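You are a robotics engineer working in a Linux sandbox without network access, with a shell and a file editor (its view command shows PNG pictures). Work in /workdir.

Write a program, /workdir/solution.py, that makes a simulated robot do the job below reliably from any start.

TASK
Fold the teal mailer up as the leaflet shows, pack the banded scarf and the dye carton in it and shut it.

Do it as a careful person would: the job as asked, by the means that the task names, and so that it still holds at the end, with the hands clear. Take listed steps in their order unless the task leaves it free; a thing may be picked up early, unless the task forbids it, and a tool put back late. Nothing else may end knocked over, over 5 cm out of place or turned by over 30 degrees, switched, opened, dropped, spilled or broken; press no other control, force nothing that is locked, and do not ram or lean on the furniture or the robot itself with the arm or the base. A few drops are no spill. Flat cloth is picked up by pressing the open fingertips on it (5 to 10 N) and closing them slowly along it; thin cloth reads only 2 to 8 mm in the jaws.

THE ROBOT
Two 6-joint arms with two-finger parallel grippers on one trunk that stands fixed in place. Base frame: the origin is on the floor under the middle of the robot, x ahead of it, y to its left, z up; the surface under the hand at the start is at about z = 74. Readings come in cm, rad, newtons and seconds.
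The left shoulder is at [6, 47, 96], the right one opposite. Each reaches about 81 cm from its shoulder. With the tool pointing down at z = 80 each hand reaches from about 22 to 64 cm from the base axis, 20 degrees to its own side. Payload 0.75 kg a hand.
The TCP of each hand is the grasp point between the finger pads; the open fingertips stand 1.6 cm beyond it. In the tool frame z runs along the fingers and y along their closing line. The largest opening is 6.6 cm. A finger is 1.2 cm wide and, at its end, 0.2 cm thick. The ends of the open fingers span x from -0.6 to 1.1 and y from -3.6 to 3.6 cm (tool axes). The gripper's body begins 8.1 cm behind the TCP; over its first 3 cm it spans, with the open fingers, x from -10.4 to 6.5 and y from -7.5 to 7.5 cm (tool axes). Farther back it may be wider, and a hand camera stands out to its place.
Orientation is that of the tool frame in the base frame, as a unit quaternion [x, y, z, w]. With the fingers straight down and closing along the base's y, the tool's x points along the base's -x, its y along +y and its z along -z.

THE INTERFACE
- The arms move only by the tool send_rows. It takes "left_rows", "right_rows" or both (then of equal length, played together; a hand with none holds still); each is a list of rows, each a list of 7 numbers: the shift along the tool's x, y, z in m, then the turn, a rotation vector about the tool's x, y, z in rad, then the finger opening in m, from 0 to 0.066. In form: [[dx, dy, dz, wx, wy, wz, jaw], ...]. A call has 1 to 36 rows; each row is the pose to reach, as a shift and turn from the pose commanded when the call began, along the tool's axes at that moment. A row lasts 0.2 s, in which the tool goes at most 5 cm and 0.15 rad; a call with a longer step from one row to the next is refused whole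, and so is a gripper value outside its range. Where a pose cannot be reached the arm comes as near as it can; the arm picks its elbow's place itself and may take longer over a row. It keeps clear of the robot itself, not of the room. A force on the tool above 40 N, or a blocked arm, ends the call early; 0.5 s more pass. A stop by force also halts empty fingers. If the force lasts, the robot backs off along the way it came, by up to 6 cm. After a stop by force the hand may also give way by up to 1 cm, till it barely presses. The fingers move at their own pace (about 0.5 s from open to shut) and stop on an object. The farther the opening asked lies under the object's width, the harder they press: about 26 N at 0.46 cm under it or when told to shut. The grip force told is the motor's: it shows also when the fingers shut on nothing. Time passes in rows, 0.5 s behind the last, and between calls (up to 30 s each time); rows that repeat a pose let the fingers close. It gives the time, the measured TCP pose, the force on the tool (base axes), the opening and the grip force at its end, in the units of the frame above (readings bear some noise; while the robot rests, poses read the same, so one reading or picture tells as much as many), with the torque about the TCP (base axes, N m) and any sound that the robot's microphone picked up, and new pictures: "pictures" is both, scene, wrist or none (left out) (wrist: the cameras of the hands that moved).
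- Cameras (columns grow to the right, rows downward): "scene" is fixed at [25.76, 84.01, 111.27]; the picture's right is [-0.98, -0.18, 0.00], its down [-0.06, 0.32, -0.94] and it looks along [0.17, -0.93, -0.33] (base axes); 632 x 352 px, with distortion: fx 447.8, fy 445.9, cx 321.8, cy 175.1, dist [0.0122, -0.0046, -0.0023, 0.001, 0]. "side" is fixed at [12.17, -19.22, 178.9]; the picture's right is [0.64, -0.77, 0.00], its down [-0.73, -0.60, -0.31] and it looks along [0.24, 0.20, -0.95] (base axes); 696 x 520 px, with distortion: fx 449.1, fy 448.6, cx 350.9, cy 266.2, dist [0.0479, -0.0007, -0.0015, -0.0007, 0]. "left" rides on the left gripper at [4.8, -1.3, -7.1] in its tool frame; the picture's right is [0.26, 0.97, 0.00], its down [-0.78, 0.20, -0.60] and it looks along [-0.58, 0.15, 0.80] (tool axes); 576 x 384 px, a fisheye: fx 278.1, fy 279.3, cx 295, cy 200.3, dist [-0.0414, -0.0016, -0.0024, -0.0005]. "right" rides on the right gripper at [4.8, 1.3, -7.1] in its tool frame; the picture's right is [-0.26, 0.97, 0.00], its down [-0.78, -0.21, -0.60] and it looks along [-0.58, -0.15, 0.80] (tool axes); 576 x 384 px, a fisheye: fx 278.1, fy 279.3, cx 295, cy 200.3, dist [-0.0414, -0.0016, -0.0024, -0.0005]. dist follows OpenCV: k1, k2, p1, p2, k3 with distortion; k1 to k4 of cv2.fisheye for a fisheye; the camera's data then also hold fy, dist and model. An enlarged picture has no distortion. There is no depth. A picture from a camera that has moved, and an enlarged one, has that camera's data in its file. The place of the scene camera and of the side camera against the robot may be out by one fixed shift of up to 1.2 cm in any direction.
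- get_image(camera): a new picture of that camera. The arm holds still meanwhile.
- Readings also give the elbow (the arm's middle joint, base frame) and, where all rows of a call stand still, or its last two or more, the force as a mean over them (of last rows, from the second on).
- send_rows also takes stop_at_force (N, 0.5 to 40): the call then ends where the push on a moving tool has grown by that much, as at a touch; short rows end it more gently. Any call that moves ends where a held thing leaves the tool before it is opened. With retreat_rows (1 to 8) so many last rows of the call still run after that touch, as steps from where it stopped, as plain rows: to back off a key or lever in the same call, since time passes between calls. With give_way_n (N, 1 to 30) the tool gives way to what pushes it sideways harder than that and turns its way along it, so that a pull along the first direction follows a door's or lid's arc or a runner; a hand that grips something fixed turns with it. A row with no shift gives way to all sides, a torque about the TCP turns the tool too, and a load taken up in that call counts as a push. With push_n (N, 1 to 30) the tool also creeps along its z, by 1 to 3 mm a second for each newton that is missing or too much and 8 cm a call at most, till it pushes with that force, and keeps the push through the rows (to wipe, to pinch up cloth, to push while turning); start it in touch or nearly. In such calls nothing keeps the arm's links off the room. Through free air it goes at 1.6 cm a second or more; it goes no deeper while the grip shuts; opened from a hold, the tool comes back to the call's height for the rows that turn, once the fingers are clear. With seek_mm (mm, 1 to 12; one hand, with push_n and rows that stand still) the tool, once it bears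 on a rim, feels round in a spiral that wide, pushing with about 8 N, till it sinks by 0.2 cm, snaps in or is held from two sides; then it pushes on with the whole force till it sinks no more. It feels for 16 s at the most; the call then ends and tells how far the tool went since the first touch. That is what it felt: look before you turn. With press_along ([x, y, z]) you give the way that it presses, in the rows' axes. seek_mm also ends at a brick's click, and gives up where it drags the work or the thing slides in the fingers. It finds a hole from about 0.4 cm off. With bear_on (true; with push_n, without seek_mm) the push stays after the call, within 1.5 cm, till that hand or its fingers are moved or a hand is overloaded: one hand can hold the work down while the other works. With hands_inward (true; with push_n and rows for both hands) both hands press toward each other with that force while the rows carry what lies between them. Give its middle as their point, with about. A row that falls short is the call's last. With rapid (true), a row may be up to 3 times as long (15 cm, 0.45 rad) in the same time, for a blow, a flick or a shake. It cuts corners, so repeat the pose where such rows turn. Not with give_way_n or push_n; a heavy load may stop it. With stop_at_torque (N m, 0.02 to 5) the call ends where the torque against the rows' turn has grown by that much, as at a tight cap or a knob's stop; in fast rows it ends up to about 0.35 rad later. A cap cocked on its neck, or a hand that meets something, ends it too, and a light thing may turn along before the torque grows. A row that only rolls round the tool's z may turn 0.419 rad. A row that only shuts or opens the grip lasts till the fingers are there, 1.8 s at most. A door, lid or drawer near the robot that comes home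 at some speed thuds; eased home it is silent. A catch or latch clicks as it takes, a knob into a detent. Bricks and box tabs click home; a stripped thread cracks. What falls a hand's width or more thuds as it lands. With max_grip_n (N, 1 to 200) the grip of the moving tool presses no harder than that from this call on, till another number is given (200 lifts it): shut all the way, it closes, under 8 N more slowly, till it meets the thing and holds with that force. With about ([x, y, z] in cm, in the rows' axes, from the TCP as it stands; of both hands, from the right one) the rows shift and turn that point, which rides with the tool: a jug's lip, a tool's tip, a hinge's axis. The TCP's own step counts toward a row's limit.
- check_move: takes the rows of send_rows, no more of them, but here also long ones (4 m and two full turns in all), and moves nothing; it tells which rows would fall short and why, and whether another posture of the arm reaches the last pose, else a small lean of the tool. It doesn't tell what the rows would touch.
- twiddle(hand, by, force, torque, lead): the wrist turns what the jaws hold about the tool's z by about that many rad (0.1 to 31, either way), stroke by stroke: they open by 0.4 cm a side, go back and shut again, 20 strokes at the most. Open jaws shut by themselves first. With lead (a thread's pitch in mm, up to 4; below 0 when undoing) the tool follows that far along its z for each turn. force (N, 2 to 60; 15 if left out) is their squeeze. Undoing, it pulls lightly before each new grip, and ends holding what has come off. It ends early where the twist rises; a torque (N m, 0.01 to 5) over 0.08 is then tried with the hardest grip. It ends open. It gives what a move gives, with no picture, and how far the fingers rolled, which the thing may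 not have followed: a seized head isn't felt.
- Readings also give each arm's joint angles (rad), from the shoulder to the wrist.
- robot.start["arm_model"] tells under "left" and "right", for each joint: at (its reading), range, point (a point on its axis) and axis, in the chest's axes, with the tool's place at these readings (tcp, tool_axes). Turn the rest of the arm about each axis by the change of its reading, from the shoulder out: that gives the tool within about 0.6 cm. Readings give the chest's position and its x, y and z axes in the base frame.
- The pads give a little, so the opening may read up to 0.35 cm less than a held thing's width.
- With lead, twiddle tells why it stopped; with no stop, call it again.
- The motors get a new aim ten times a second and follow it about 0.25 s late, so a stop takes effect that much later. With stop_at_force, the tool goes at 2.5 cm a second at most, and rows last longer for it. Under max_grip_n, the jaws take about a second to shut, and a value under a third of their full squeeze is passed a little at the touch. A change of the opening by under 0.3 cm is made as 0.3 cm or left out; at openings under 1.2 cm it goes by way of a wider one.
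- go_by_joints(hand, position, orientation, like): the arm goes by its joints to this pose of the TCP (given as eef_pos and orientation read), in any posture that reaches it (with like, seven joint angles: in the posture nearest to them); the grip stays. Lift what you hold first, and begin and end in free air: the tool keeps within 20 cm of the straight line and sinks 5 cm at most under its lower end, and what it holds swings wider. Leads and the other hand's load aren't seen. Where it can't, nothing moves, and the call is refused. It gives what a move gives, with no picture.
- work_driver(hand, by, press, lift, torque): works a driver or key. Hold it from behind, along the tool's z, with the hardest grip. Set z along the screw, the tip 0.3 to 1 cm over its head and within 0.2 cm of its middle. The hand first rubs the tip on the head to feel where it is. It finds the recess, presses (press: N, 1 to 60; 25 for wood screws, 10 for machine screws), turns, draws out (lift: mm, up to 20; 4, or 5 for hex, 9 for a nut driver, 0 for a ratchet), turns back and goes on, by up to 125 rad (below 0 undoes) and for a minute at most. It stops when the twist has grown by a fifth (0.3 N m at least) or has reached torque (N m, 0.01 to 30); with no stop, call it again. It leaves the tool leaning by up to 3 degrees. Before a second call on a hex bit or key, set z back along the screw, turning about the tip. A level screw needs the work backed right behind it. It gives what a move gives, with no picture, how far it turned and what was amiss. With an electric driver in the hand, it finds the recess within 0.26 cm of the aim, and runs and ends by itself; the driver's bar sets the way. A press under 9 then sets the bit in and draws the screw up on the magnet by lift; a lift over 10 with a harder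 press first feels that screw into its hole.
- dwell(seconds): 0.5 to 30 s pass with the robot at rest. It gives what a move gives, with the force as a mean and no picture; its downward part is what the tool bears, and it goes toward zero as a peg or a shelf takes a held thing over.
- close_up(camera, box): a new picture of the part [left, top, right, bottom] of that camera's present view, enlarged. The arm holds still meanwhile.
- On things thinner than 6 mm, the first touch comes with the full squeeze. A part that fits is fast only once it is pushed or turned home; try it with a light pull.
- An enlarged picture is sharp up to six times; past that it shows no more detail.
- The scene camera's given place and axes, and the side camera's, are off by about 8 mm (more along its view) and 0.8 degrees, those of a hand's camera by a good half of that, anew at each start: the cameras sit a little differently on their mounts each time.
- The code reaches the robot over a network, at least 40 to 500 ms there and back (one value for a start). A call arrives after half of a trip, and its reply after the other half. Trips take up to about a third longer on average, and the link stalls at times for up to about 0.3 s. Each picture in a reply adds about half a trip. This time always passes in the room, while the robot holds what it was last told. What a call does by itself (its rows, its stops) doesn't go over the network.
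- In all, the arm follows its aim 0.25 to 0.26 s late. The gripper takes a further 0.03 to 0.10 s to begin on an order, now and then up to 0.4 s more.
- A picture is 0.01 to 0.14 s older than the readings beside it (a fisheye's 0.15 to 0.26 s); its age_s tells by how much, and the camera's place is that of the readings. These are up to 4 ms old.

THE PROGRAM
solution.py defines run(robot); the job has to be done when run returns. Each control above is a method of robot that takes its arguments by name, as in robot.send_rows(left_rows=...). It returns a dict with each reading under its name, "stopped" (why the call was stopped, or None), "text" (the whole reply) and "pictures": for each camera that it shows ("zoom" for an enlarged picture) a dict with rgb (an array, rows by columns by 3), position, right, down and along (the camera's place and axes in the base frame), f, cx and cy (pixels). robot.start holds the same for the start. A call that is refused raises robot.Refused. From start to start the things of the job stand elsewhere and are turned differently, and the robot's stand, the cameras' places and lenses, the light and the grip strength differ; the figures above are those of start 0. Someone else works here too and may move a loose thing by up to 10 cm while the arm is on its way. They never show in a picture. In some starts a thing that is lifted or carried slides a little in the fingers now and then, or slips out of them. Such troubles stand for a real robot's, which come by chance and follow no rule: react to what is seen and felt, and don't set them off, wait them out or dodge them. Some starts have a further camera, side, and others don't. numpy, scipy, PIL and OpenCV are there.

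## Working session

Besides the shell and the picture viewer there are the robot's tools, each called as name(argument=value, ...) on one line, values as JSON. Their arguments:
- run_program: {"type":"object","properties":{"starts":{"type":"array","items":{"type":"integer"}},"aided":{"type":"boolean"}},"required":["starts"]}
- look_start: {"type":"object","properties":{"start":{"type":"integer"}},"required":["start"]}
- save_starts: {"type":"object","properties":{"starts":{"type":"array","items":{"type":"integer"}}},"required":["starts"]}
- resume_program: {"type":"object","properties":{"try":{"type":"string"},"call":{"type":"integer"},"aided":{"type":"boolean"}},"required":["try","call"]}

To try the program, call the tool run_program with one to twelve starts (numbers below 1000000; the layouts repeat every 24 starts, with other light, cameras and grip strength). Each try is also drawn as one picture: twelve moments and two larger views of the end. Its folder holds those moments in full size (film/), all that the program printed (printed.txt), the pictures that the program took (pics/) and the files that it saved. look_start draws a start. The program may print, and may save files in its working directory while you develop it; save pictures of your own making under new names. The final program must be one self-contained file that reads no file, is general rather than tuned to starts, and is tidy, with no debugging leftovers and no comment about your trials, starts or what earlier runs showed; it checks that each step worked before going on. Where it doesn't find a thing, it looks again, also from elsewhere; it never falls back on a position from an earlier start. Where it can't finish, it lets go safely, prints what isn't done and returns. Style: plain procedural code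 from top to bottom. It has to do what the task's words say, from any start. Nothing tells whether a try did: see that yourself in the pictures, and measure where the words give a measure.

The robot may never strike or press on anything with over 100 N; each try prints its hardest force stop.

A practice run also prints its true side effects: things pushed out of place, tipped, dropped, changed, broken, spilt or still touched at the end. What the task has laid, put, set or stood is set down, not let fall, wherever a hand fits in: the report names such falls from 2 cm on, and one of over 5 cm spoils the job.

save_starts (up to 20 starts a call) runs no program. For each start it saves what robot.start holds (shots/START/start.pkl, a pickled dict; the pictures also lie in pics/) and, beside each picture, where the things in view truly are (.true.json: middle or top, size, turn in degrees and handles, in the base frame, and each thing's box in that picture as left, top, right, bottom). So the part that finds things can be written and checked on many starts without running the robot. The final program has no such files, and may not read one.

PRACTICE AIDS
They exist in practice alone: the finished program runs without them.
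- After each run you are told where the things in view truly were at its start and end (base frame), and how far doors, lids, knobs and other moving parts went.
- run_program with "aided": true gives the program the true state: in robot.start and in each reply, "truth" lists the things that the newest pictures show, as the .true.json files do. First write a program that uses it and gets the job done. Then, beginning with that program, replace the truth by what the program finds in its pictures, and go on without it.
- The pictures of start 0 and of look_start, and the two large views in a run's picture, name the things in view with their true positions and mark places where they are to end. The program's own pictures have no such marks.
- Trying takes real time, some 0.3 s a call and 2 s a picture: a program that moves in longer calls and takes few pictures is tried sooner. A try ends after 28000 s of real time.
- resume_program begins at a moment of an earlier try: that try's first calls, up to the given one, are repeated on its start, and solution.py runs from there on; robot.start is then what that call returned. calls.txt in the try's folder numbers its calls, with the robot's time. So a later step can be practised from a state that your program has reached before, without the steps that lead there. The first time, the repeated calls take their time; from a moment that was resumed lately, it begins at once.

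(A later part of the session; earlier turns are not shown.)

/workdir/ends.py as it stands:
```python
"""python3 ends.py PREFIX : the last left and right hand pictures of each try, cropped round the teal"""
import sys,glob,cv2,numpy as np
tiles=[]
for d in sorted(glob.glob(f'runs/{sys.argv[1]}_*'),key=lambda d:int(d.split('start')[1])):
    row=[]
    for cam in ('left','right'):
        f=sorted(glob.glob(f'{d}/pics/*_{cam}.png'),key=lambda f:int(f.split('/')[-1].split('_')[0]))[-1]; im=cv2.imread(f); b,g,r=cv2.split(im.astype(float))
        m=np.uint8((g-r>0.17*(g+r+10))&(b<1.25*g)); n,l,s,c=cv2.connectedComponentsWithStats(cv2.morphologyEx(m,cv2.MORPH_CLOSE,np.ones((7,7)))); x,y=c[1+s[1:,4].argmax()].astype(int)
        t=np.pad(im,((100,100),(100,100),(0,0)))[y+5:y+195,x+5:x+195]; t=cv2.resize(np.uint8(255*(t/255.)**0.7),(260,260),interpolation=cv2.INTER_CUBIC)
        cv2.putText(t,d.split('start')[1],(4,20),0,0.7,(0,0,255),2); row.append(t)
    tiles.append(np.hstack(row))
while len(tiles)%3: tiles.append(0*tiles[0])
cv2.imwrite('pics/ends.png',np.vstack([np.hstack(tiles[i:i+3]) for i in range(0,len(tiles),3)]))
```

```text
truly, at the end (base frame, cm): teal mailer middle [36.8, 6.9, 74.1], turned -86.0 degrees; banded scarf middle [36.4, 7.0, 75.2], turned 94.0 degrees; teal mailer inside top [37.2, 7.0, 74.3], turned -86.0 degrees; dye carton middle [36.3, 6.9, 77.1], turned 93.0 degrees; teal mailer left wall top middle [36.1, 15.9, 80.4], turned to 94.1 degrees (shut 90.0, open 0.0); teal mailer right wall top middle [37.5, -2.1, 80.4], turned to 93.3 degrees (shut 90.0, open 0.0); teal mailer left outer wall middle [36.1, 16.2, 77.3], turned to 89.6 degrees (shut 90.0, open 0.0); teal mailer left lid wing middle [36.3, 15.1, 77.9], turned to 89.0 degrees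 (shut 90.0, open 0.0); teal mailer right outer wall middle [37.5, -2.4, 77.3], turned to 89.6 degrees (shut 90.0, open 0.0); teal mailer left inner wall middle [36.1, 15.5, 77.3], turned to 85.3 degrees (shut 90.0, open 0.0); teal mailer left front ear middle [32.9, 15.7, 77.2], turned to 89.5 degrees (shut 90.0, open 0.0); teal mailer right lid wing middle [37.5, -1.2, 77.9], turned to 91.4 degrees (shut 90.0, open 0.0); teal mailer right inner wall middle [37.5, -1.7, 77.3], turned to 86.0 degrees (shut 90.0, open 0.0); teal mailer right front ear middle [34.3, -2.3, 77.2], turned to 89.9 degrees (shut 90.0, open 0.0); teal mailer left back ear middle [39.2, 16.1, 77.1], turned to 89.5 degrees (shut 90.0, open 0.0); teal mailer right back ear middle [40.6, -1.8, 77.1], turned to 90.1 degrees (shut 90.0, open 0.0)
truly, parts that move: teal mailer back wall turns from 90 (shut) to 0 (open) degrees: -0 at the start, -0 to 141.7 on the way, 90.9 at the end; teal mailer left outer wall turns from 90 (shut) to 0 (open) degrees: -0 at the start, -0 to 90.7 on the way, 89.6 at the end; teal mailer front wall turns from 90 (shut) to 0 (open) degrees: 0 at the start, 0 to 144.5 on the way, 89.3 at the end; teal mailer left back ear turns from 90 (shut) to 0 (open) degrees: 0 at the start, -48.6 to 167.2 on the way, 89.5 at the end; teal mailer left wall top turns from 90 (shut) to 0 (open) degrees: 0 at the start, -0.8 to 99.2 on the way, 94.1 at the end; teal mailer left front ear turns from 90 (shut) to 0 (open) degrees: -0 at the start, -18.5 to 166.8 on the way, 89.5 at the end; teal mailer right outer wall turns from 90 (shut) to 0 (open) degrees: -0 at the start, -0.1 to 90.6 on the way, 89.6 at the end; teal mailer right back ear turns from 90 (shut) to 0 (open) degrees: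 0 at the start, -48.6 to 168.8 on the way, 90.1 at the end
The mailer is folded, packed and shut.

start 123: the program ran to its end; ended at 1412 s after 506 calls; force stops 0; side effects: none; picture: runs/093_start123/film.png
truly, at the start (base frame, cm): teal mailer middle [36.9, 15.1, 74.1], turned -122.0 degrees; banded scarf middle [54.1, -26.7, 75.8], turned 180.0 degrees; teal mailer inside top [37.2, 14.8, 74.3], turned -122.0 degrees; dye carton middle [54.9, -16.8, 75.8], turned 171.0 degrees; teal mailer right inner wall middle [26.6, -1.4, 74.1], turned to 0.0 degrees (shut 90.0, open 0.0); teal mailer right back ear middle [38.2, 0.7, 74.1], turned to 0.0 degrees (shut 90.0, open 0.0); teal mailer right wall top middle [28.4, 1.5, 74.1], turned to 0.0 degrees (shut 90.0, open 0.0); teal mailer right lid wing middle [46.2, -3.1, 74.1], turned to 0.0 degrees (shut 90.0, open 0.0); teal mailer right outer wall middle [30.3, 4.4, 74.1], turned to -0.0 degrees (shut 90.0, open 0.0); teal mailer right front ear middle [23.5, 9.9, 74.1], turned to -0.0 degrees (shut 90.0, open 0.0); teal mailer front wall middle [29.5, 19.7, 74.1], turned to 0.0 degrees (shut 90.0, open 0.0); goods board middle [54.5, -21.7, 74.4], turned 176.0 degrees; teal mailer back wall middle [44.4, 10.4, 74.1], turned to -0.0 degrees (shut 90.0, open 0.0); teal mailer lid middle [51.7, 5.8, 74.1], turned to -0.0 degrees (shut 90.0, open 0.0); teal mailer tuck flap middle [58.7, 1.4, 74.1], turned to -0.0 degrees (shut 90.0, open 0.0); teal mailer left front ear middle [35.6, 29.4, 74.1], turned to -0.0 degrees (shut 90.0, open 0.0)
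truly, at the end (base frame, cm): teal mailer middle [35.7, 6.1, 74.1], turned -86.0 degrees; banded scarf middle [35.2, 6.1, 75.2], turned -87.0 degrees; dye carton middle [35.1, 5.9, 77.1], turned -87.0 degrees; teal mailer left wall top middle [35.2, 15.1, 80.4], turned to 93.8 degrees (shut 90.0, open 0.0); teal mailer right wall top middle [36.3, -2.9, 80.4], turned to 93.3 degrees (shut 90.0, open 0.0); teal mailer left outer wall middle [35.1, 15.4, 77.3], turned to 89.6 degrees (shut 90.0, open 0.0); teal mailer left lid wing middle [35.3, 14.3, 77.9], turned to 89.0 degrees (shut 90.0, open 0.0); teal mailer right outer wall middle [36.3, -3.2, 77.3], turned to 89.6 degrees (shut 90.0, open 0.0); teal mailer right lid wing middle [36.4, -2.1, 77.9], turned to 90.7 degrees (shut 90.0, open 0.0); teal mailer left inner wall middle [35.2, 14.7, 77.3], turned to 85.6 degrees (shut 90.0, open 0.0); teal mailer left front ear middle [32.0, 14.9, 77.2], turned to 89.5 degrees (shut 90.0, open 0.0); teal mailer right inner wall middle [36.3, -2.5, 77.3], turned to 86.0 degrees (shut 90.0, open 0.0); teal mailer left back ear middle [38.3, 15.3, 77.1], turned to 89.5 degrees (shut 90.0, open 0.0); teal mailer right back ear middle [39.4, -2.7, 77.1], turned to 90.0 degrees (shut 90.0, open 0.0); teal mailer lid middle [35.8, 6.1, 80.2], turned to 91.4 degrees (shut 90.0, open 0.0); teal mailer front wall middle [30.1, 5.7, 77.3], turned to 89.3 degrees (shut 90.0, open 0.0)
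truly, parts that move: teal mailer right inner wall turns from 90 (shut) to 0 (open) degrees: 0 at the start, 0 to 110.6 on the way, 86 at the end; teal mailer right back ear turns from 90 (shut) to 0 (open) degrees: 0 at the start, -21.8 to 167.8 on the way, 90 at the end; teal mailer right wall top turns from 90 (shut) to 0 (open) degrees: 0 at the start, -0.9 to 94.1 on the way, 93.3 at the end; teal mailer right lid wing turns from 90 (shut) to 0 (open) degrees: 0 at the start, 0 to 151.7 on the way, 90.7 at the end; teal mailer right outer wall turns from 90 (shut) to 0 (open) degrees: -0 at the start, -0.1 to 90.7 on the way, 89.6 at the end; teal mailer right front ear turns from 90 (shut) to 0 (open) degrees: -0 at the start, -19.8 to 167 on the way, 89.9 at the end; teal mailer front wall turns from 90 (shut) to 0 (open) degrees: 0 at the start, 0 to 145.2 on the way, 89.3 at the end; teal mailer back wall turns from 90 (shut) to 0 (open) degrees: -0 at the start, -0 to 100.1 on the way, 90.6 at the end
The mailer is folded, packed and shut.

start 125: the program ran to its end; ended at 1371 s after 485 calls; force stops 0; side effects: none; picture: runs/093_start125/film.png
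truly, at the start (base frame, cm): teal mailer middle [32.6, 16.4, 74.1], turned -97.0 degrees; banded scarf middle [33.3, -20.6, 75.8], turned 21.0 degrees; teal mailer inside top [33.0, 16.4, 74.3], turned -97.0 degrees; dye carton middle [36.3, -30.1, 75.8], turned 12.0 degrees; teal mailer back wall middle [41.4, 15.3, 74.1], turned to -0.0 degrees (shut 90.0, open 0.0); teal mailer lid middle [49.9, 14.3, 74.1], turned to -0.0 degrees (shut 90.0, open 0.0); teal mailer right back ear middle [39.8, 3.9, 74.1], turned to 0.0 degrees (shut 90.0, open 0.0); teal mailer left back ear middle [42.6, 26.8, 74.1], turned to 0.0 degrees (shut 90.0, open 0.0); teal mailer right outer wall middle [31.0, 4.0, 74.1], turned to -0.0 degrees (shut 90.0, open 0.0); teal mailer left outer wall middle [34.2, 28.8, 74.1], turned to -0.0 degrees (shut 90.0, open 0.0); teal mailer front wall middle [23.9, 17.5, 74.1], turned to 0.0 degrees (shut 90.0, open 0.0); teal mailer right lid wing middle [48.6, 3.8, 74.1], turned to 0.0 degrees (shut 90.0, open 0.0); goods board middle [34.8, -25.4, 74.4], turned 17.0 degrees; teal mailer left lid wing middle [51.3, 24.7, 74.1], turned to 0.0 degrees (shut 90.0, open 0.0); teal mailer right wall top middle [30.6, 0.6, 74.1], turned to 0.0 degrees (shut 90.0, open 0.0); teal mailer left wall top middle [34.6, 32.3, 74.1], turned to 0.0 degrees (shut 90.0, open 0.0)
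truly, at the end (base frame, cm): teal mailer middle [35.7, 5.7, 74.1], turned -87.0 degrees; banded scarf middle [35.2, 5.6, 75.2], turned -88.0 degrees; teal mailer inside top [36.1, 5.7, 74.3], turned -87.0 degrees; dye carton middle [34.9, 5.2, 77.1], turned -88.0 degrees; teal mailer left wall top middle [35.2, 14.7, 80.4], turned to 94.0 degrees (shut 90.0, open 0.0); teal mailer right wall top middle [36.1, -3.3, 80.4], turned to 93.3 degrees (shut 90.0, open 0.0); teal mailer left outer wall middle [35.2, 15.0, 77.3], turned to 89.6 degrees (shut 90.0, open 0.0); teal mailer left lid wing middle [35.3, 13.9, 77.9], turned to 89.0 degrees (shut 90.0, open 0.0); teal mailer left inner wall middle [35.2, 14.3, 77.3], turned to 85.4 degrees (shut 90.0, open 0.0); teal mailer left front ear middle [32.0, 14.5, 77.2], turned to 89.5 degrees (shut 90.0, open 0.0); teal mailer right outer wall middle [36.2, -3.7, 77.3], turned to 89.6 degrees (shut 90.0, open 0.0); teal mailer right lid wing middle [36.2, -2.5, 77.9], turned to 89.7 degrees (shut 90.0, open 0.0); teal mailer left back ear middle [38.3, 14.8, 77.1], turned to 89.5 degrees (shut 90.0, open 0.0); teal mailer right inner wall middle [36.1, -3.0, 77.3], turned to 86.1 degrees (shut 90.0, open 0.0); teal mailer right front ear middle [33.0, -3.5, 77.2], turned to 89.8 degrees (shut 90.0, open 0.0); teal mailer right back ear middle [39.2, -3.2, 77.1], turned to 89.9 degrees (shut 90.0, open 0.0)
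truly, parts that move: teal mailer back wall turns from 90 (shut) to 0 (open) degrees: -0 at the start, -0 to 99 on the way, 90.9 at the end; teal mailer lid turns from 90 (shut) to 0 (open) degrees: -0 at the start, -9 to 91.5 on the way, 91.5 at the end; teal mailer right back ear turns from 90 (shut) to 0 (open) degrees: 0 at the start, -56.6 to 171.6 on the way, 89.9 at the end; teal mailer left back ear turns from 90 (shut) to 0 (open) degrees: 0 at the start, -56.6 to 172 on the way, 89.5 at the end; teal mailer right outer wall turns from 90 (shut) to 0 (open) degrees: -0 at the start, -0.1 to 90.9 on the way, 89.6 at the end; teal mailer left outer wall turns from 90 (shut) to 0 (open) degrees: -0 at the start, -0.1 to 90.6 on the way, 89.6 at the end; teal mailer front wall turns from 90 (shut) to 0 (open) degrees: 0 at the start, 0 to 146.1 on the way, 89.3 at the end; teal mailer right lid wing turns from 90 (shut) to 0 (open) degrees: 0 at the start, 0 to 150.2 on the way, 89.7 at the end
The mailer is folded, packed and shut.

start 126: the program ran to its end; ended at 1455 s after 505 calls; force stops 0; side effects: none; picture: runs/093_start126/film.png
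truly, at the start (base frame, cm): teal mailer middle [36.1, 17.7, 74.1], turned -104.0 degrees; banded scarf middle [35.8, -23.2, 75.8], turned 53.0 degrees; teal mailer inside top [36.5, 17.6, 74.3], turned -104.0 degrees; dye carton middle [43.4, -29.8, 75.8], turned 44.0 degrees; teal mailer right outer wall middle [33.2, 5.6, 74.1], turned to -0.0 degrees (shut 90.0, open 0.0); teal mailer right front ear middle [25.0, 8.6, 74.1], turned to -0.0 degrees (shut 90.0, open 0.0); teal mailer right wall top middle [32.4, 2.2, 74.1], turned to 0.0 degrees (shut 90.0, open 0.0); teal mailer front wall middle [27.6, 19.8, 74.1], turned to 0.0 degrees (shut 90.0, open 0.0); teal mailer right back ear middle [41.8, 4.5, 74.1], turned to 0.0 degrees (shut 90.0, open 0.0); teal mailer back wall middle [44.7, 15.6, 74.1], turned to -0.0 degrees (shut 90.0, open 0.0); teal mailer right inner wall middle [31.6, -1.2, 74.1], turned to 0.0 degrees (shut 90.0, open 0.0); goods board middle [39.6, -26.5, 74.4], turned 49.0 degrees; teal mailer left outer wall middle [39.0, 29.9, 74.1], turned to -0.0 degrees (shut 90.0, open 0.0); teal mailer right lid wing middle [50.6, 3.4, 74.1], turned to 0.0 degrees (shut 90.0, open 0.0); teal mailer left front ear middle [30.4, 30.9, 74.1], turned to -0.0 degrees (shut 90.0, open 0.0); teal mailer lid middle [53.1, 13.6, 74.1], turned to -0.0 degrees (shut 90.0, open 0.0)
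truly, at the end (base frame, cm): teal mailer middle [36.2, 6.6, 74.1], turned -87.0 degrees; banded scarf middle [35.5, 6.5, 75.2], turned -82.0 degrees; dye carton middle [35.6, 6.1, 77.1], turned -88.0 degrees; teal mailer right wall top middle [36.6, -2.4, 80.4], turned to 93.6 degrees (shut 90.0, open 0.0); teal mailer left wall top middle [35.8, 15.6, 80.4], turned to 93.5 degrees (shut 90.0, open 0.0); teal mailer right outer wall middle [36.6, -2.8, 77.3], turned to 89.6 degrees (shut 90.0, open 0.0); teal mailer left outer wall middle [35.8, 15.9, 77.3], turned to 89.6 degrees (shut 90.0, open 0.0); teal mailer right lid wing middle [36.7, -1.6, 77.9], turned to 90.6 degrees (shut 90.0, open 0.0); teal mailer left lid wing middle [36.0, 14.8, 77.9], turned to 89.0 degrees (shut 90.0, open 0.0); teal mailer right inner wall middle [36.6, -2.0, 77.3], turned to 85.8 degrees (shut 90.0, open 0.0); teal mailer left inner wall middle [35.8, 15.2, 77.3], turned to 85.9 degrees (shut 90.0, open 0.0); teal mailer right front ear middle [33.4, -2.5, 77.2], turned to 90.0 degrees (shut 90.0, open 0.0); teal mailer left front ear middle [32.7, 15.4, 77.2], turned to 89.8 degrees (shut 90.0, open 0.0); teal mailer right back ear middle [39.7, -2.3, 77.1], turned to 90.1 degrees (shut 90.0, open 0.0); teal mailer left back ear middle [38.9, 15.7, 77.1], turned to 89.8 degrees (shut 90.0, open 0.0); teal mailer lid middle [36.3, 6.6, 80.2], turned to 91.4 degrees (shut 90.0, open 0.0)
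truly, parts that move: teal mailer right outer wall turns from 90 (shut) to 0 (open) degrees: -0 at the start, -0.1 to 90.8 on the way, 89.6 at the end; teal mailer right front ear turns from 90 (shut) to 0 (open) degrees: -0 at the start, -17.7 to 167 on the way, 90 at the end; teal mailer right wall top turns from 90 (shut) to 0 (open) degrees: 0 at the start, -0.7 to 98.9 on the way, 93.6 at the end; teal mailer front wall turns from 90 (shut) to 0 (open) degrees: 0 at the start, 0 to 144.4 on the way, 89.3 at the end; teal mailer right back ear turns from 90 (shut) to 0 (open) degrees: 0 at the start, -58.5 to 168.4 on the way, 90.1 at the end; teal mailer back wall turns from 90 (shut) to 0 (open) degrees: -0 at the start, -0 to 99.4 on the way, 91 at the end; teal mailer right inner wall turns from 90 (shut) to 0 (open) degrees: 0 at the start, 0 to 106.8 on the way, 85.8 at the end; teal mailer left outer wall turns from 90 (shut) to 0 (open) degrees: -0 at the start, -0 to 90.4 on the way, 89.6 at the end
The mailer is folded, packed and shut.

start 127: the program ran to its end; ended at 1322 s after 477 calls; force stops 0; side effects: none; picture: runs/093_start127/film.png
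truly, at the start (base frame, cm): teal mailer middle [35.8, 9.8, 74.1], turned -86.0 degrees; banded scarf middle [40.0, -25.9, 75.8], turned 88.0 degrees; teal mailer inside top [36.2, 9.9, 74.3], turned -86.0 degrees; dye carton middle [50.0, -26.9, 75.8], turned 79.0 degrees; goods board middle [45.0, -26.4, 74.4], turned 84.0 degrees; teal mailer right inner wall middle [37.3, -9.5, 74.1], turned to 0.0 degrees (shut 90.0, open 0.0); teal mailer front wall middle [27.1, 9.2, 74.1], turned to 0.0 degrees (shut 90.0, open 0.0); teal mailer right wall top middle [37.0, -6.1, 74.1], turned to 0.0 degrees (shut 90.0, open 0.0); teal mailer left front ear middle [26.3, 20.7, 74.1], turned to -0.0 degrees (shut 90.0, open 0.0); teal mailer right front ear middle [28.0, -2.3, 74.1], turned to -0.0 degrees (shut 90.0, open 0.0); teal mailer right outer wall middle [36.7, -2.6, 74.1], turned to -0.0 degrees (shut 90.0, open 0.0); teal mailer left outer wall middle [34.9, 22.3, 74.1], turned to -0.0 degrees (shut 90.0, open 0.0); teal mailer back wall middle [44.6, 10.5, 74.1], turned to -0.0 degrees (shut 90.0, open 0.0); teal mailer left wall top middle [34.6, 25.8, 74.1], turned to 0.0 degrees (shut 90.0, open 0.0); teal mailer right back ear middle [45.3, -1.0, 74.1], turned to 0.0 degrees (shut 90.0, open 0.0); teal mailer left back ear middle [43.6, 22.0, 74.1], turned to 0.0 degrees (shut 90.0, open 0.0)
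truly, at the end (base frame, cm): teal mailer middle [36.2, 6.2, 74.1], turned -88.0 degrees; banded scarf middle [35.6, 6.0, 75.2], turned -89.0 degrees; dye carton middle [35.5, 5.7, 77.1], turned -90.0 degrees; teal mailer left wall top middle [35.9, 15.2, 80.4], turned to 93.3 degrees (shut 90.0, open 0.0); teal mailer right wall top middle [36.4, -2.8, 80.4], turned to 92.9 degrees (shut 90.0, open 0.0); teal mailer left outer wall middle [35.9, 15.5, 77.3], turned to 89.6 degrees (shut 90.0, open 0.0); teal mailer left lid wing middle [36.0, 14.4, 77.9], turned to 89.4 degrees (shut 90.0, open 0.0); teal mailer right outer wall middle [36.4, -3.2, 77.3], turned to 89.6 degrees (shut 90.0, open 0.0); teal mailer left inner wall middle [35.9, 14.8, 77.3], turned to 86.0 degrees (shut 90.0, open 0.0); teal mailer left front ear middle [32.7, 15.1, 77.2], turned to 89.9 degrees (shut 90.0, open 0.0); teal mailer right lid wing middle [36.5, -2.0, 77.9], turned to 89.9 degrees (shut 90.0, open 0.0); teal mailer right inner wall middle [36.4, -2.4, 77.3], turned to 86.4 degrees (shut 90.0, open 0.0); teal mailer right front ear middle [33.2, -2.9, 77.2], turned to 89.9 degrees (shut 90.0, open 0.0); teal mailer left back ear middle [39.0, 15.3, 77.1], turned to 89.8 degrees (shut 90.0, open 0.0); teal mailer right back ear middle [39.5, -2.7, 77.1], turned to 89.9 degrees (shut 90.0, open 0.0); teal mailer lid middle [36.2, 6.2, 80.2], turned to 91.3 degrees (shut 90.0, open 0.0)
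truly, parts that move: teal mailer right inner wall turns from 90 (shut) to 0 (open) degrees: 0 at the start, 0 to 109.8 on the way, 86.4 at the end; teal mailer front wall turns from 90 (shut) to 0 (open) degrees: 0 at the start, 0 to 145 on the way, 89.3 at the end; teal mailer right wall top turns from 90 (shut) to 0 (open) degrees: 0 at the start, -0.6 to 94.2 on the way, 92.9 at the end; teal mailer left front ear turns from 90 (shut) to 0 (open) degrees: -0 at the start, -19.5 to 165.6 on the way, 89.9 at the end; teal mailer right front ear turns from 90 (shut) to 0 (open) degrees: -0 at the start, -19.1 to 163.7 on the way, 89.9 at the end; teal mailer right outer wall turns from 90 (shut) to 0 (open) degrees: -0 at the start, -0.1 to 91.1 on the way, 89.6 at the end; teal mailer left outer wall turns from 90 (shut) to 0 (open) degrees: -0 at the start, -0.1 to 90.4 on the way, 89.6 at the end; teal mailer back wall turns from 90 (shut) to 0 (open) degrees: -0 at the start, -0 to 100.3 on the way, 91 at the end
The mailer is folded, packed and shut.

start 129: the program ran to its end; ended at 1522 s after 546 calls; force stops 0; side effects: none; picture: runs/093_start129/film.png
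truly, at the start (base frame, cm): teal mailer middle [28.9, 26.4, 74.1], turned -90.0 degrees; banded scarf middle [42.2, -25.4, 75.8], turned -152.0 degrees; teal mailer inside top [29.3, 26.4, 74.3], turned -90.0 degrees; dye carton middle [38.1, -16.2, 75.8], turned -161.0 degrees; teal mailer right inner wall middle [28.8, 7.0, 74.1], turned to 0.0 degrees (shut 90.0, open 0.0); teal mailer right wall top middle [28.8, 10.4, 74.1], turned to 0.0 degrees (shut 90.0, open 0.0); teal mailer lid middle [46.4, 26.2, 74.1], turned to -0.0 degrees (shut 90.0, open 0.0); teal mailer right back ear middle [37.5, 14.8, 74.1], turned to 0.0 degrees (shut 90.0, open 0.0); goods board middle [40.1, -20.8, 74.4], turned -156.0 degrees; teal mailer right outer wall middle [28.8, 13.9, 74.1], turned to -0.0 degrees (shut 90.0, open 0.0); teal mailer back wall middle [37.7, 26.3, 74.1], turned to -0.0 degrees (shut 90.0, open 0.0); teal mailer left lid wing middle [46.5, 36.7, 74.1], turned to 0.0 degrees (shut 90.0, open 0.0); teal mailer left back ear middle [37.7, 37.8, 74.1], turned to 0.0 degrees (shut 90.0, open 0.0); teal mailer tuck flap middle [54.6, 26.1, 74.1], turned to -0.0 degrees (shut 90.0, open 0.0); teal mailer right lid wing middle [46.3, 15.7, 74.1], turned to 0.0 degrees (shut 90.0, open 0.0); teal mailer right front ear middle [20.2, 14.9, 74.1], turned to -0.0 degrees (shut 90.0, open 0.0)
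truly, at the end (base frame, cm): teal mailer middle [36.0, 6.4, 74.1], turned -86.0 degrees; banded scarf middle [35.4, 6.7, 75.2], turned 93.0 degrees; dye carton middle [35.3, 6.0, 77.1], turned 94.0 degrees; teal mailer left wall top middle [35.5, 15.4, 80.4], turned to 93.7 degrees (shut 90.0, open 0.0); teal mailer right wall top middle [36.6, -2.6, 80.4], turned to 93.7 degrees (shut 90.0, open 0.0); teal mailer left outer wall middle [35.4, 15.7, 77.3], turned to 89.6 degrees (shut 90.0, open 0.0); teal mailer left lid wing middle [35.6, 14.6, 77.9], turned to 89.0 degrees (shut 90.0, open 0.0); teal mailer right outer wall middle [36.6, -2.9, 77.3], turned to 89.6 degrees (shut 90.0, open 0.0); teal mailer right lid wing middle [36.6, -1.8, 77.9], turned to 89.3 degrees (shut 90.0, open 0.0); teal mailer left inner wall middle [35.5, 15.0, 77.3], turned to 85.7 degrees (shut 90.0, open 0.0); teal mailer left front ear middle [32.3, 15.2, 77.2], turned to 89.7 degrees (shut 90.0, open 0.0); teal mailer right inner wall middle [36.5, -2.2, 77.3], turned to 85.7 degrees (shut 90.0, open 0.0); teal mailer right front ear middle [33.4, -2.8, 77.2], turned to 89.9 degrees (shut 90.0, open 0.0); teal mailer left back ear middle [38.5, 15.6, 77.1], turned to 89.8 degrees (shut 90.0, open 0.0); teal mailer right back ear middle [39.6, -2.4, 77.1], turned to 89.9 degrees (shut 90.0, open 0.0); goods board middle [40.1, -20.8, 74.4], turned -156.0 degrees
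truly, parts that move: teal mailer right inner wall turns from 90 (shut) to 0 (open) degrees: 0 at the start, 0 to 110 on the way, 85.7 at the end; teal mailer right wall top turns from 90 (shut) to 0 (open) degrees: 0 at the start, -0.7 to 98.7 on the way, 93.7 at the end; teal mailer lid turns from 90 (shut) to 0 (open) degrees: -0 at the start, -10.5 to 91.3 on the way, 91.3 at the end; teal mailer right back ear turns from 90 (shut) to 0 (open) degrees: 0 at the start, -53.9 to 169.2 on the way, 89.9 at the end; teal mailer right outer wall turns from 90 (shut) to 0 (open) degrees: -0 at the start, -0.1 to 91.1 on the way, 89.6 at the end; teal mailer back wall turns from 90 (shut) to 0 (open) degrees: -0 at the start, -0 to 145.6 on the way, 91.1 at the end; teal mailer left lid wing turns from 90 (shut) to 0 (open) degrees: 0 at the start, -0.9 to 148.9 on the way, 89 at the end; teal mailer left back ear turns from 90 (shut) to 0 (open) degrees: 0 at the start, -53.9 to 172 on the way, 89.8 at the end
The mailer is folded, packed and shut.

start 140: the program ran to its end; ended at 1446 s after 478 calls; force stops 0; side effects: none; picture: runs/093_start140/film.png
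truly, at the start (base frame, cm): teal mailer middle [34.5, 1.5, 74.1], turned -65.0 degrees; banded scarf middle [40.5, -34.2, 75.8], turned 97.0 degrees; teal mailer inside top [34.9, 1.6, 74.3], turned -65.0 degrees; dye carton middle [50.5, -33.7, 75.8], turned 88.0 degrees; goods board middle [45.5, -33.9, 74.4], turned 93.0 degrees; teal mailer right inner wall middle [42.8, -16.1, 74.1], turned to 0.0 degrees (shut 90.0, open 0.0); teal mailer right wall top middle [41.3, -13.0, 74.1], turned to 0.0 degrees (shut 90.0, open 0.0); teal mailer right front ear middle [31.6, -12.6, 74.1], turned to -0.0 degrees (shut 90.0, open 0.0); teal mailer right outer wall middle [39.8, -9.9, 74.1], turned to -0.0 degrees (shut 90.0, open 0.0); teal mailer front wall middle [26.6, -2.3, 74.1], turned to 0.0 degrees (shut 90.0, open 0.0); teal mailer left front ear middle [21.8, 8.2, 74.1], turned to -0.0 degrees (shut 90.0, open 0.0); teal mailer left outer wall middle [29.2, 12.8, 74.1], turned to -0.0 degrees (shut 90.0, open 0.0); teal mailer left wall top middle [27.7, 15.9, 74.1], turned to 0.0 degrees (shut 90.0, open 0.0); teal mailer back wall middle [42.5, 5.2, 74.1], turned to -0.0 degrees (shut 90.0, open 0.0); teal mailer left back ear middle [37.5, 15.5, 74.1], turned to 0.0 degrees (shut 90.0, open 0.0); teal mailer right back ear middle [47.3, -5.3, 74.1], turned to 0.0 degrees (shut 90.0, open 0.0)
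truly, at the end (base frame, cm): teal mailer middle [36.6, 5.9, 74.1], turned -86.0 degrees; banded scarf middle [36.3, 6.1, 75.2], turned -87.0 degrees; teal mailer inside top [37.0, 6.0, 74.3], turned -86.0 degrees; dye carton middle [36.1, 5.6, 77.1], turned -88.0 degrees; teal mailer left wall top middle [36.0, 14.9, 80.4], turned to 93.4 degrees (shut 90.0, open 0.0); teal mailer right wall top middle [37.2, -3.1, 80.4], turned to 93.2 degrees (shut 90.0, open 0.0); teal mailer left outer wall middle [36.0, 15.3, 77.3], turned to 89.6 degrees (shut 90.0, open 0.0); teal mailer left lid wing middle [36.2, 14.2, 77.9], turned to 89.0 degrees (shut 90.0, open 0.0); teal mailer right outer wall middle [37.2, -3.4, 77.3], turned to 89.6 degrees (shut 90.0, open 0.0); teal mailer right lid wing middle [37.2, -2.2, 77.9], turned to 89.7 degrees (shut 90.0, open 0.0); teal mailer left inner wall middle [36.0, 14.6, 77.3], turned to 85.9 degrees (shut 90.0, open 0.0); teal mailer left front ear middle [32.8, 14.7, 77.2], turned to 89.8 degrees (shut 90.0, open 0.0); teal mailer right inner wall middle [37.1, -2.7, 77.3], turned to 86.1 degrees (shut 90.0, open 0.0); teal mailer right front ear middle [34.0, -3.2, 77.2], turned to 89.8 degrees (shut 90.0, open 0.0); teal mailer left back ear middle [39.1, 15.1, 77.1], turned to 89.8 degrees (shut 90.0, open 0.0); teal mailer right back ear middle [40.3, -2.8, 77.1], turned to 89.9 degrees (shut 90.0, open 0.0)
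truly, parts that move: teal mailer right inner wall turns from 90 (shut) to 0 (open) degrees: 0 at the start, 0 to 111.4 on the way, 86.1 at the end; teal mailer right wall top turns from 90 (shut) to 0 (open) degrees: 0 at the start, -0.8 to 98.7 on the way, 93.2 at the end; teal mailer right front ear turns from 90 (shut) to 0 (open) degrees: -0 at the start, -16.6 to 166.3 on the way, 89.8 at the end; teal mailer right outer wall turns from 90 (shut) to 0 (open) degrees: -0 at the start, -0.1 to 90.8 on the way, 89.6 at the end; teal mailer front wall turns from 90 (shut) to 0 (open) degrees: 0 at the start, 0 to 144 on the way, 89.3 at the end; teal mailer left front ear turns from 90 (shut) to 0 (open) degrees: -0 at the start, -17.4 to 166.7 on the way, 89.8 at the end; teal mailer left outer wall turns from 90 (shut) to 0 (open) degrees: -0 at the start, -0 to 90.6 on the way, 89.6 at the end; teal mailer left wall top turns from 90 (shut) to 0 (open) degrees: 0 at the start, -0.7 to 99.4 on the way, 93.4 at the end
The mailer is folded, packed and shut.
```

```bash
cd /workdir; python3 ends.py 093; cmp solution.py final_v12.py && echo same; ls runs/093_start118; grep -n -i "stop" runs/093_start118/calls.txt | head
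```

```text
same
calls.txt
film
film.png
pics
printed.txt
solution.py
```

View /workdir/pics/ends.png

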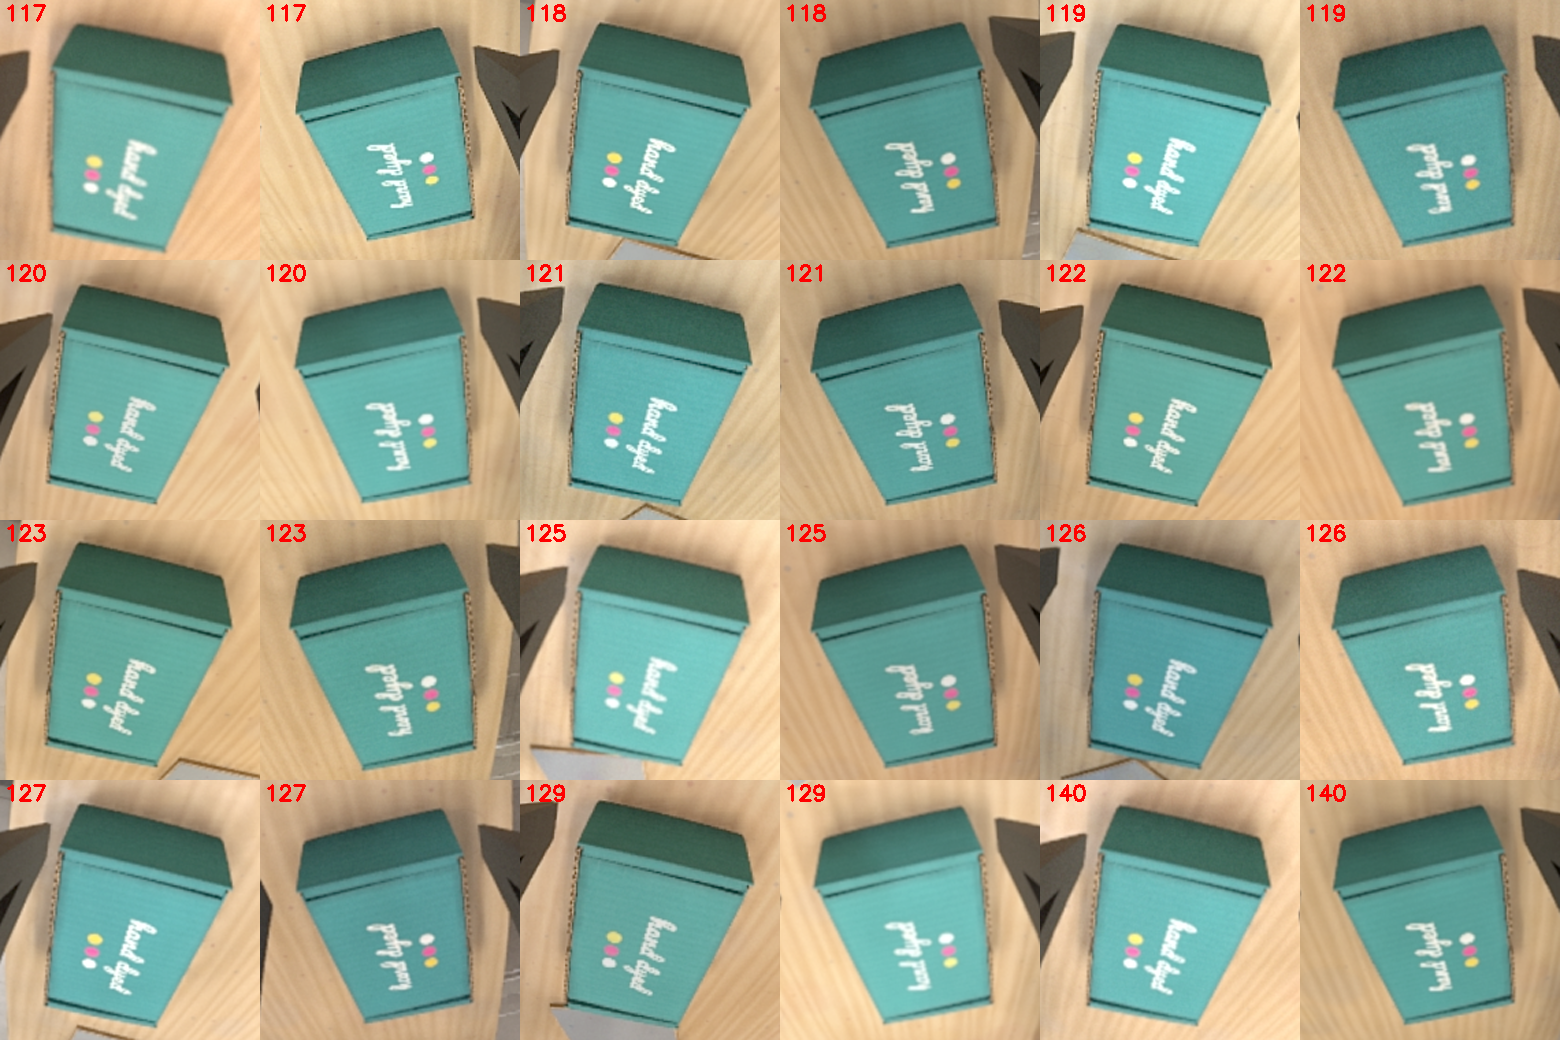

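View /workdir/runs/093_start118/film.png

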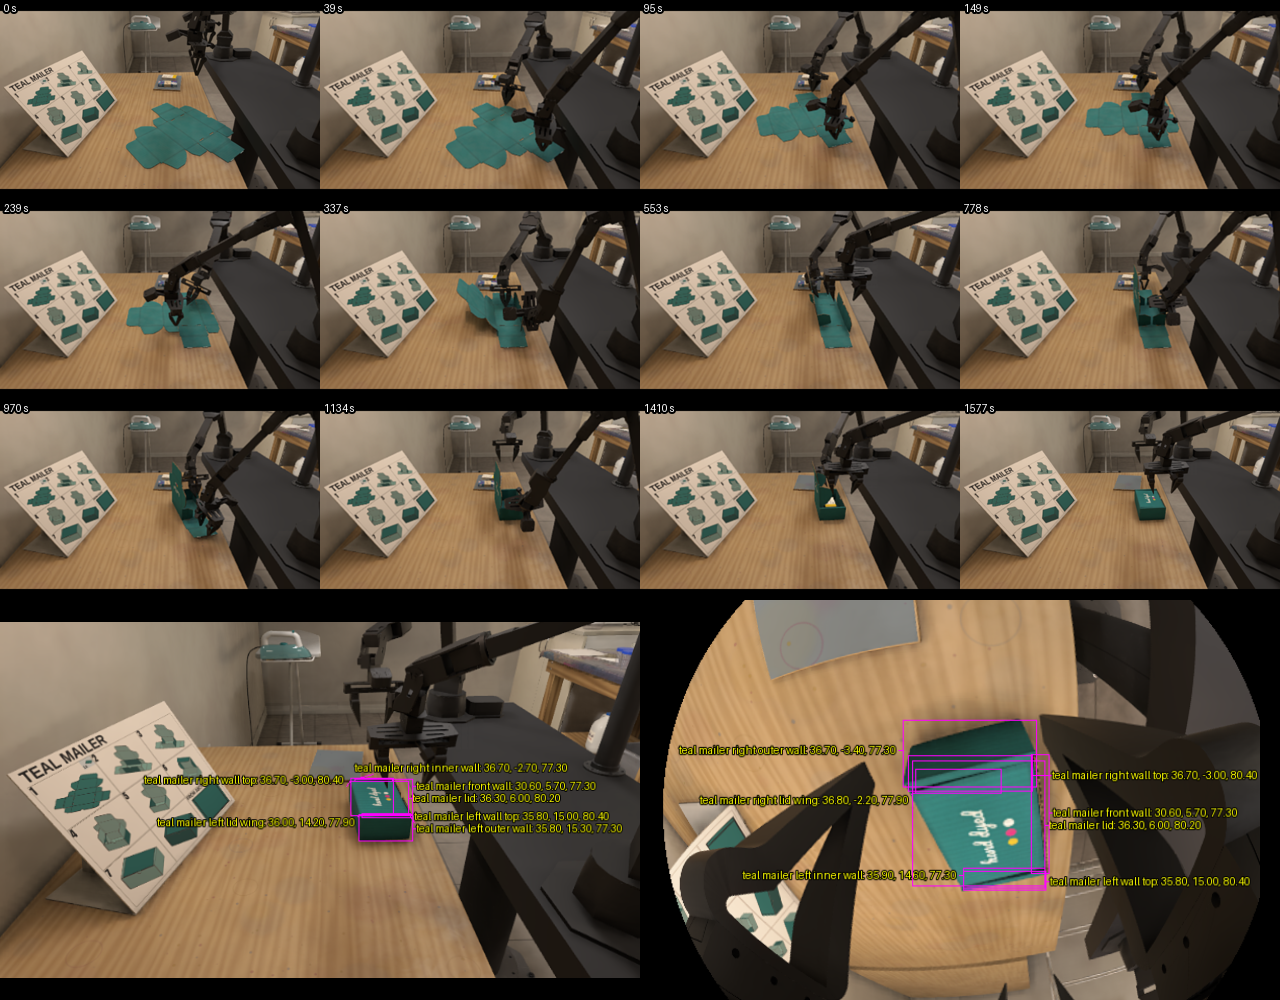

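```bash
cd /workdir; grep -n -i "open(\|pickle\|imwrite\|imread\|truth\|print(\|np.load\|np.save\|trial\|debug\|start [0-9]" solution.py; echo ---; grep -n "#" solution.py | grep -v "^[0-9]*:# ---" | cut -c1-200; echo ---; python3 -m pyflakes solution.py 2>&1 | head; wc -l solution.py; echo; grep -n "go_by_joints" runs/093_start118/calls.txt | tr '\n' ';'; echo; grep -n "go_by_joints" runs/093_start127/calls.txt | tr '\n' ';'; for s in 117 118 119 120 121 122 123 125 126 127 129 140; do echo -n "$s: pics $(ls runs/093_start$s/pics/*.png | wc -l) dwell $(grep -c dwell runs/093_start$s/calls.txt) joints $(grep -c go_by runs/093_start$s/calls.txt); "; done
```

```text
1302:def footprint():
1317:    points, change = footprint(), pose_change(goal, W.pose)
1376:        points = np.vstack([footprint(), [(reach, y, 0) for y in range(-7, 8)], [(reach - 3, y, 0) for y in range(-12, 13)]])
1676:        print("The mailer is folded, packed and shut.")
1680:        print(f"Stopped: {trouble}. Not done: {', '.join(name for _, name in to_do)}.")
---
19:SETTING = 10.0      # seconds for which a fold is held, so that the crease sets
20:UPRIGHT = 87.0      # degrees from which a wall counts as upright
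22:# What the program knows: the arms, the mailer's pose (x, y, yaw) and crease angles, and the free room on the table.
301:# Its frame: origin in the middle of the bottom, x to the right side wall, y to the lid.
734:    jump[2] = (jump[2] + np.pi / 2) % np.pi - np.pi / 2      # the shut box looks the same when turned half round
745:# Every pose is written for the left hand and the mailer's left side. The right hand takes its mirror image.
812:        if hand + " wing" in changed and W.angle[hand + " wing"] < UPRIGHT:      # the far camera tends to read it low
974:    angle = min(W.angle["back"] + 1.2 * min(W.angle["left back ear"], 0), 75) - 8      # clear behind the ear's tip
1394:# A thing's place is the middle of its top face and the way of its length: x, y, z, yaw.
1396:Goods = namedtuple("Goods", "name length width height pale")      # pale: where, along its length, its top is pale
---
python3.13: No module named pyflakes
1682 solution.py

1:1 1.2 s go_by_joints;2:2 2.1 s go_by_joints;27:27 54.5 s go_by_joints;28:28 55.5 s go_by_joints;38:38 83.0 s go_by_joints;39:39 84.0 s go_by_joints;49:49 111.2 s go_by_joints;50:50 112.2 s go_by_joints;59:59 137.1 s go_by_joints;60:60 138.1 s go_by_joints;69:69 159.0 s go_by_joints;70:70 160.0 s go_by_joints;167:167 414.1 s go_by_joints;168:168 415.1 s go_by_joints;
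1:1 1.1 s go_by_joints;2:2 1.9 s go_by_joints;23:23 43.7 s go_by_joints;24:24 44.6 s go_by_joints;121:121 282.9 s go_by_joints;122:122 283.8 s go_by_joints;117: pics 114 dwell 11 joints 6; 118: pics 124 dwell 11 joints 14; 119: pics 117 dwell 10 joints 10; 120: pics 116 dwell 11 joints 10; 121: pics 125 dwell 12 joints 12; 122: pics 108 dwell 11 joints 4; 123: pics 119 dwell 11 joints 6; 125: pics 114 dwell 11 joints 6; 126: pics 118 dwell 11 joints 10; 127: pics 113 dwell 10 joints 6; 129: pics 127 dwell 12 joints 10; 140: pics 113 dwell 10 joints 8; 
```

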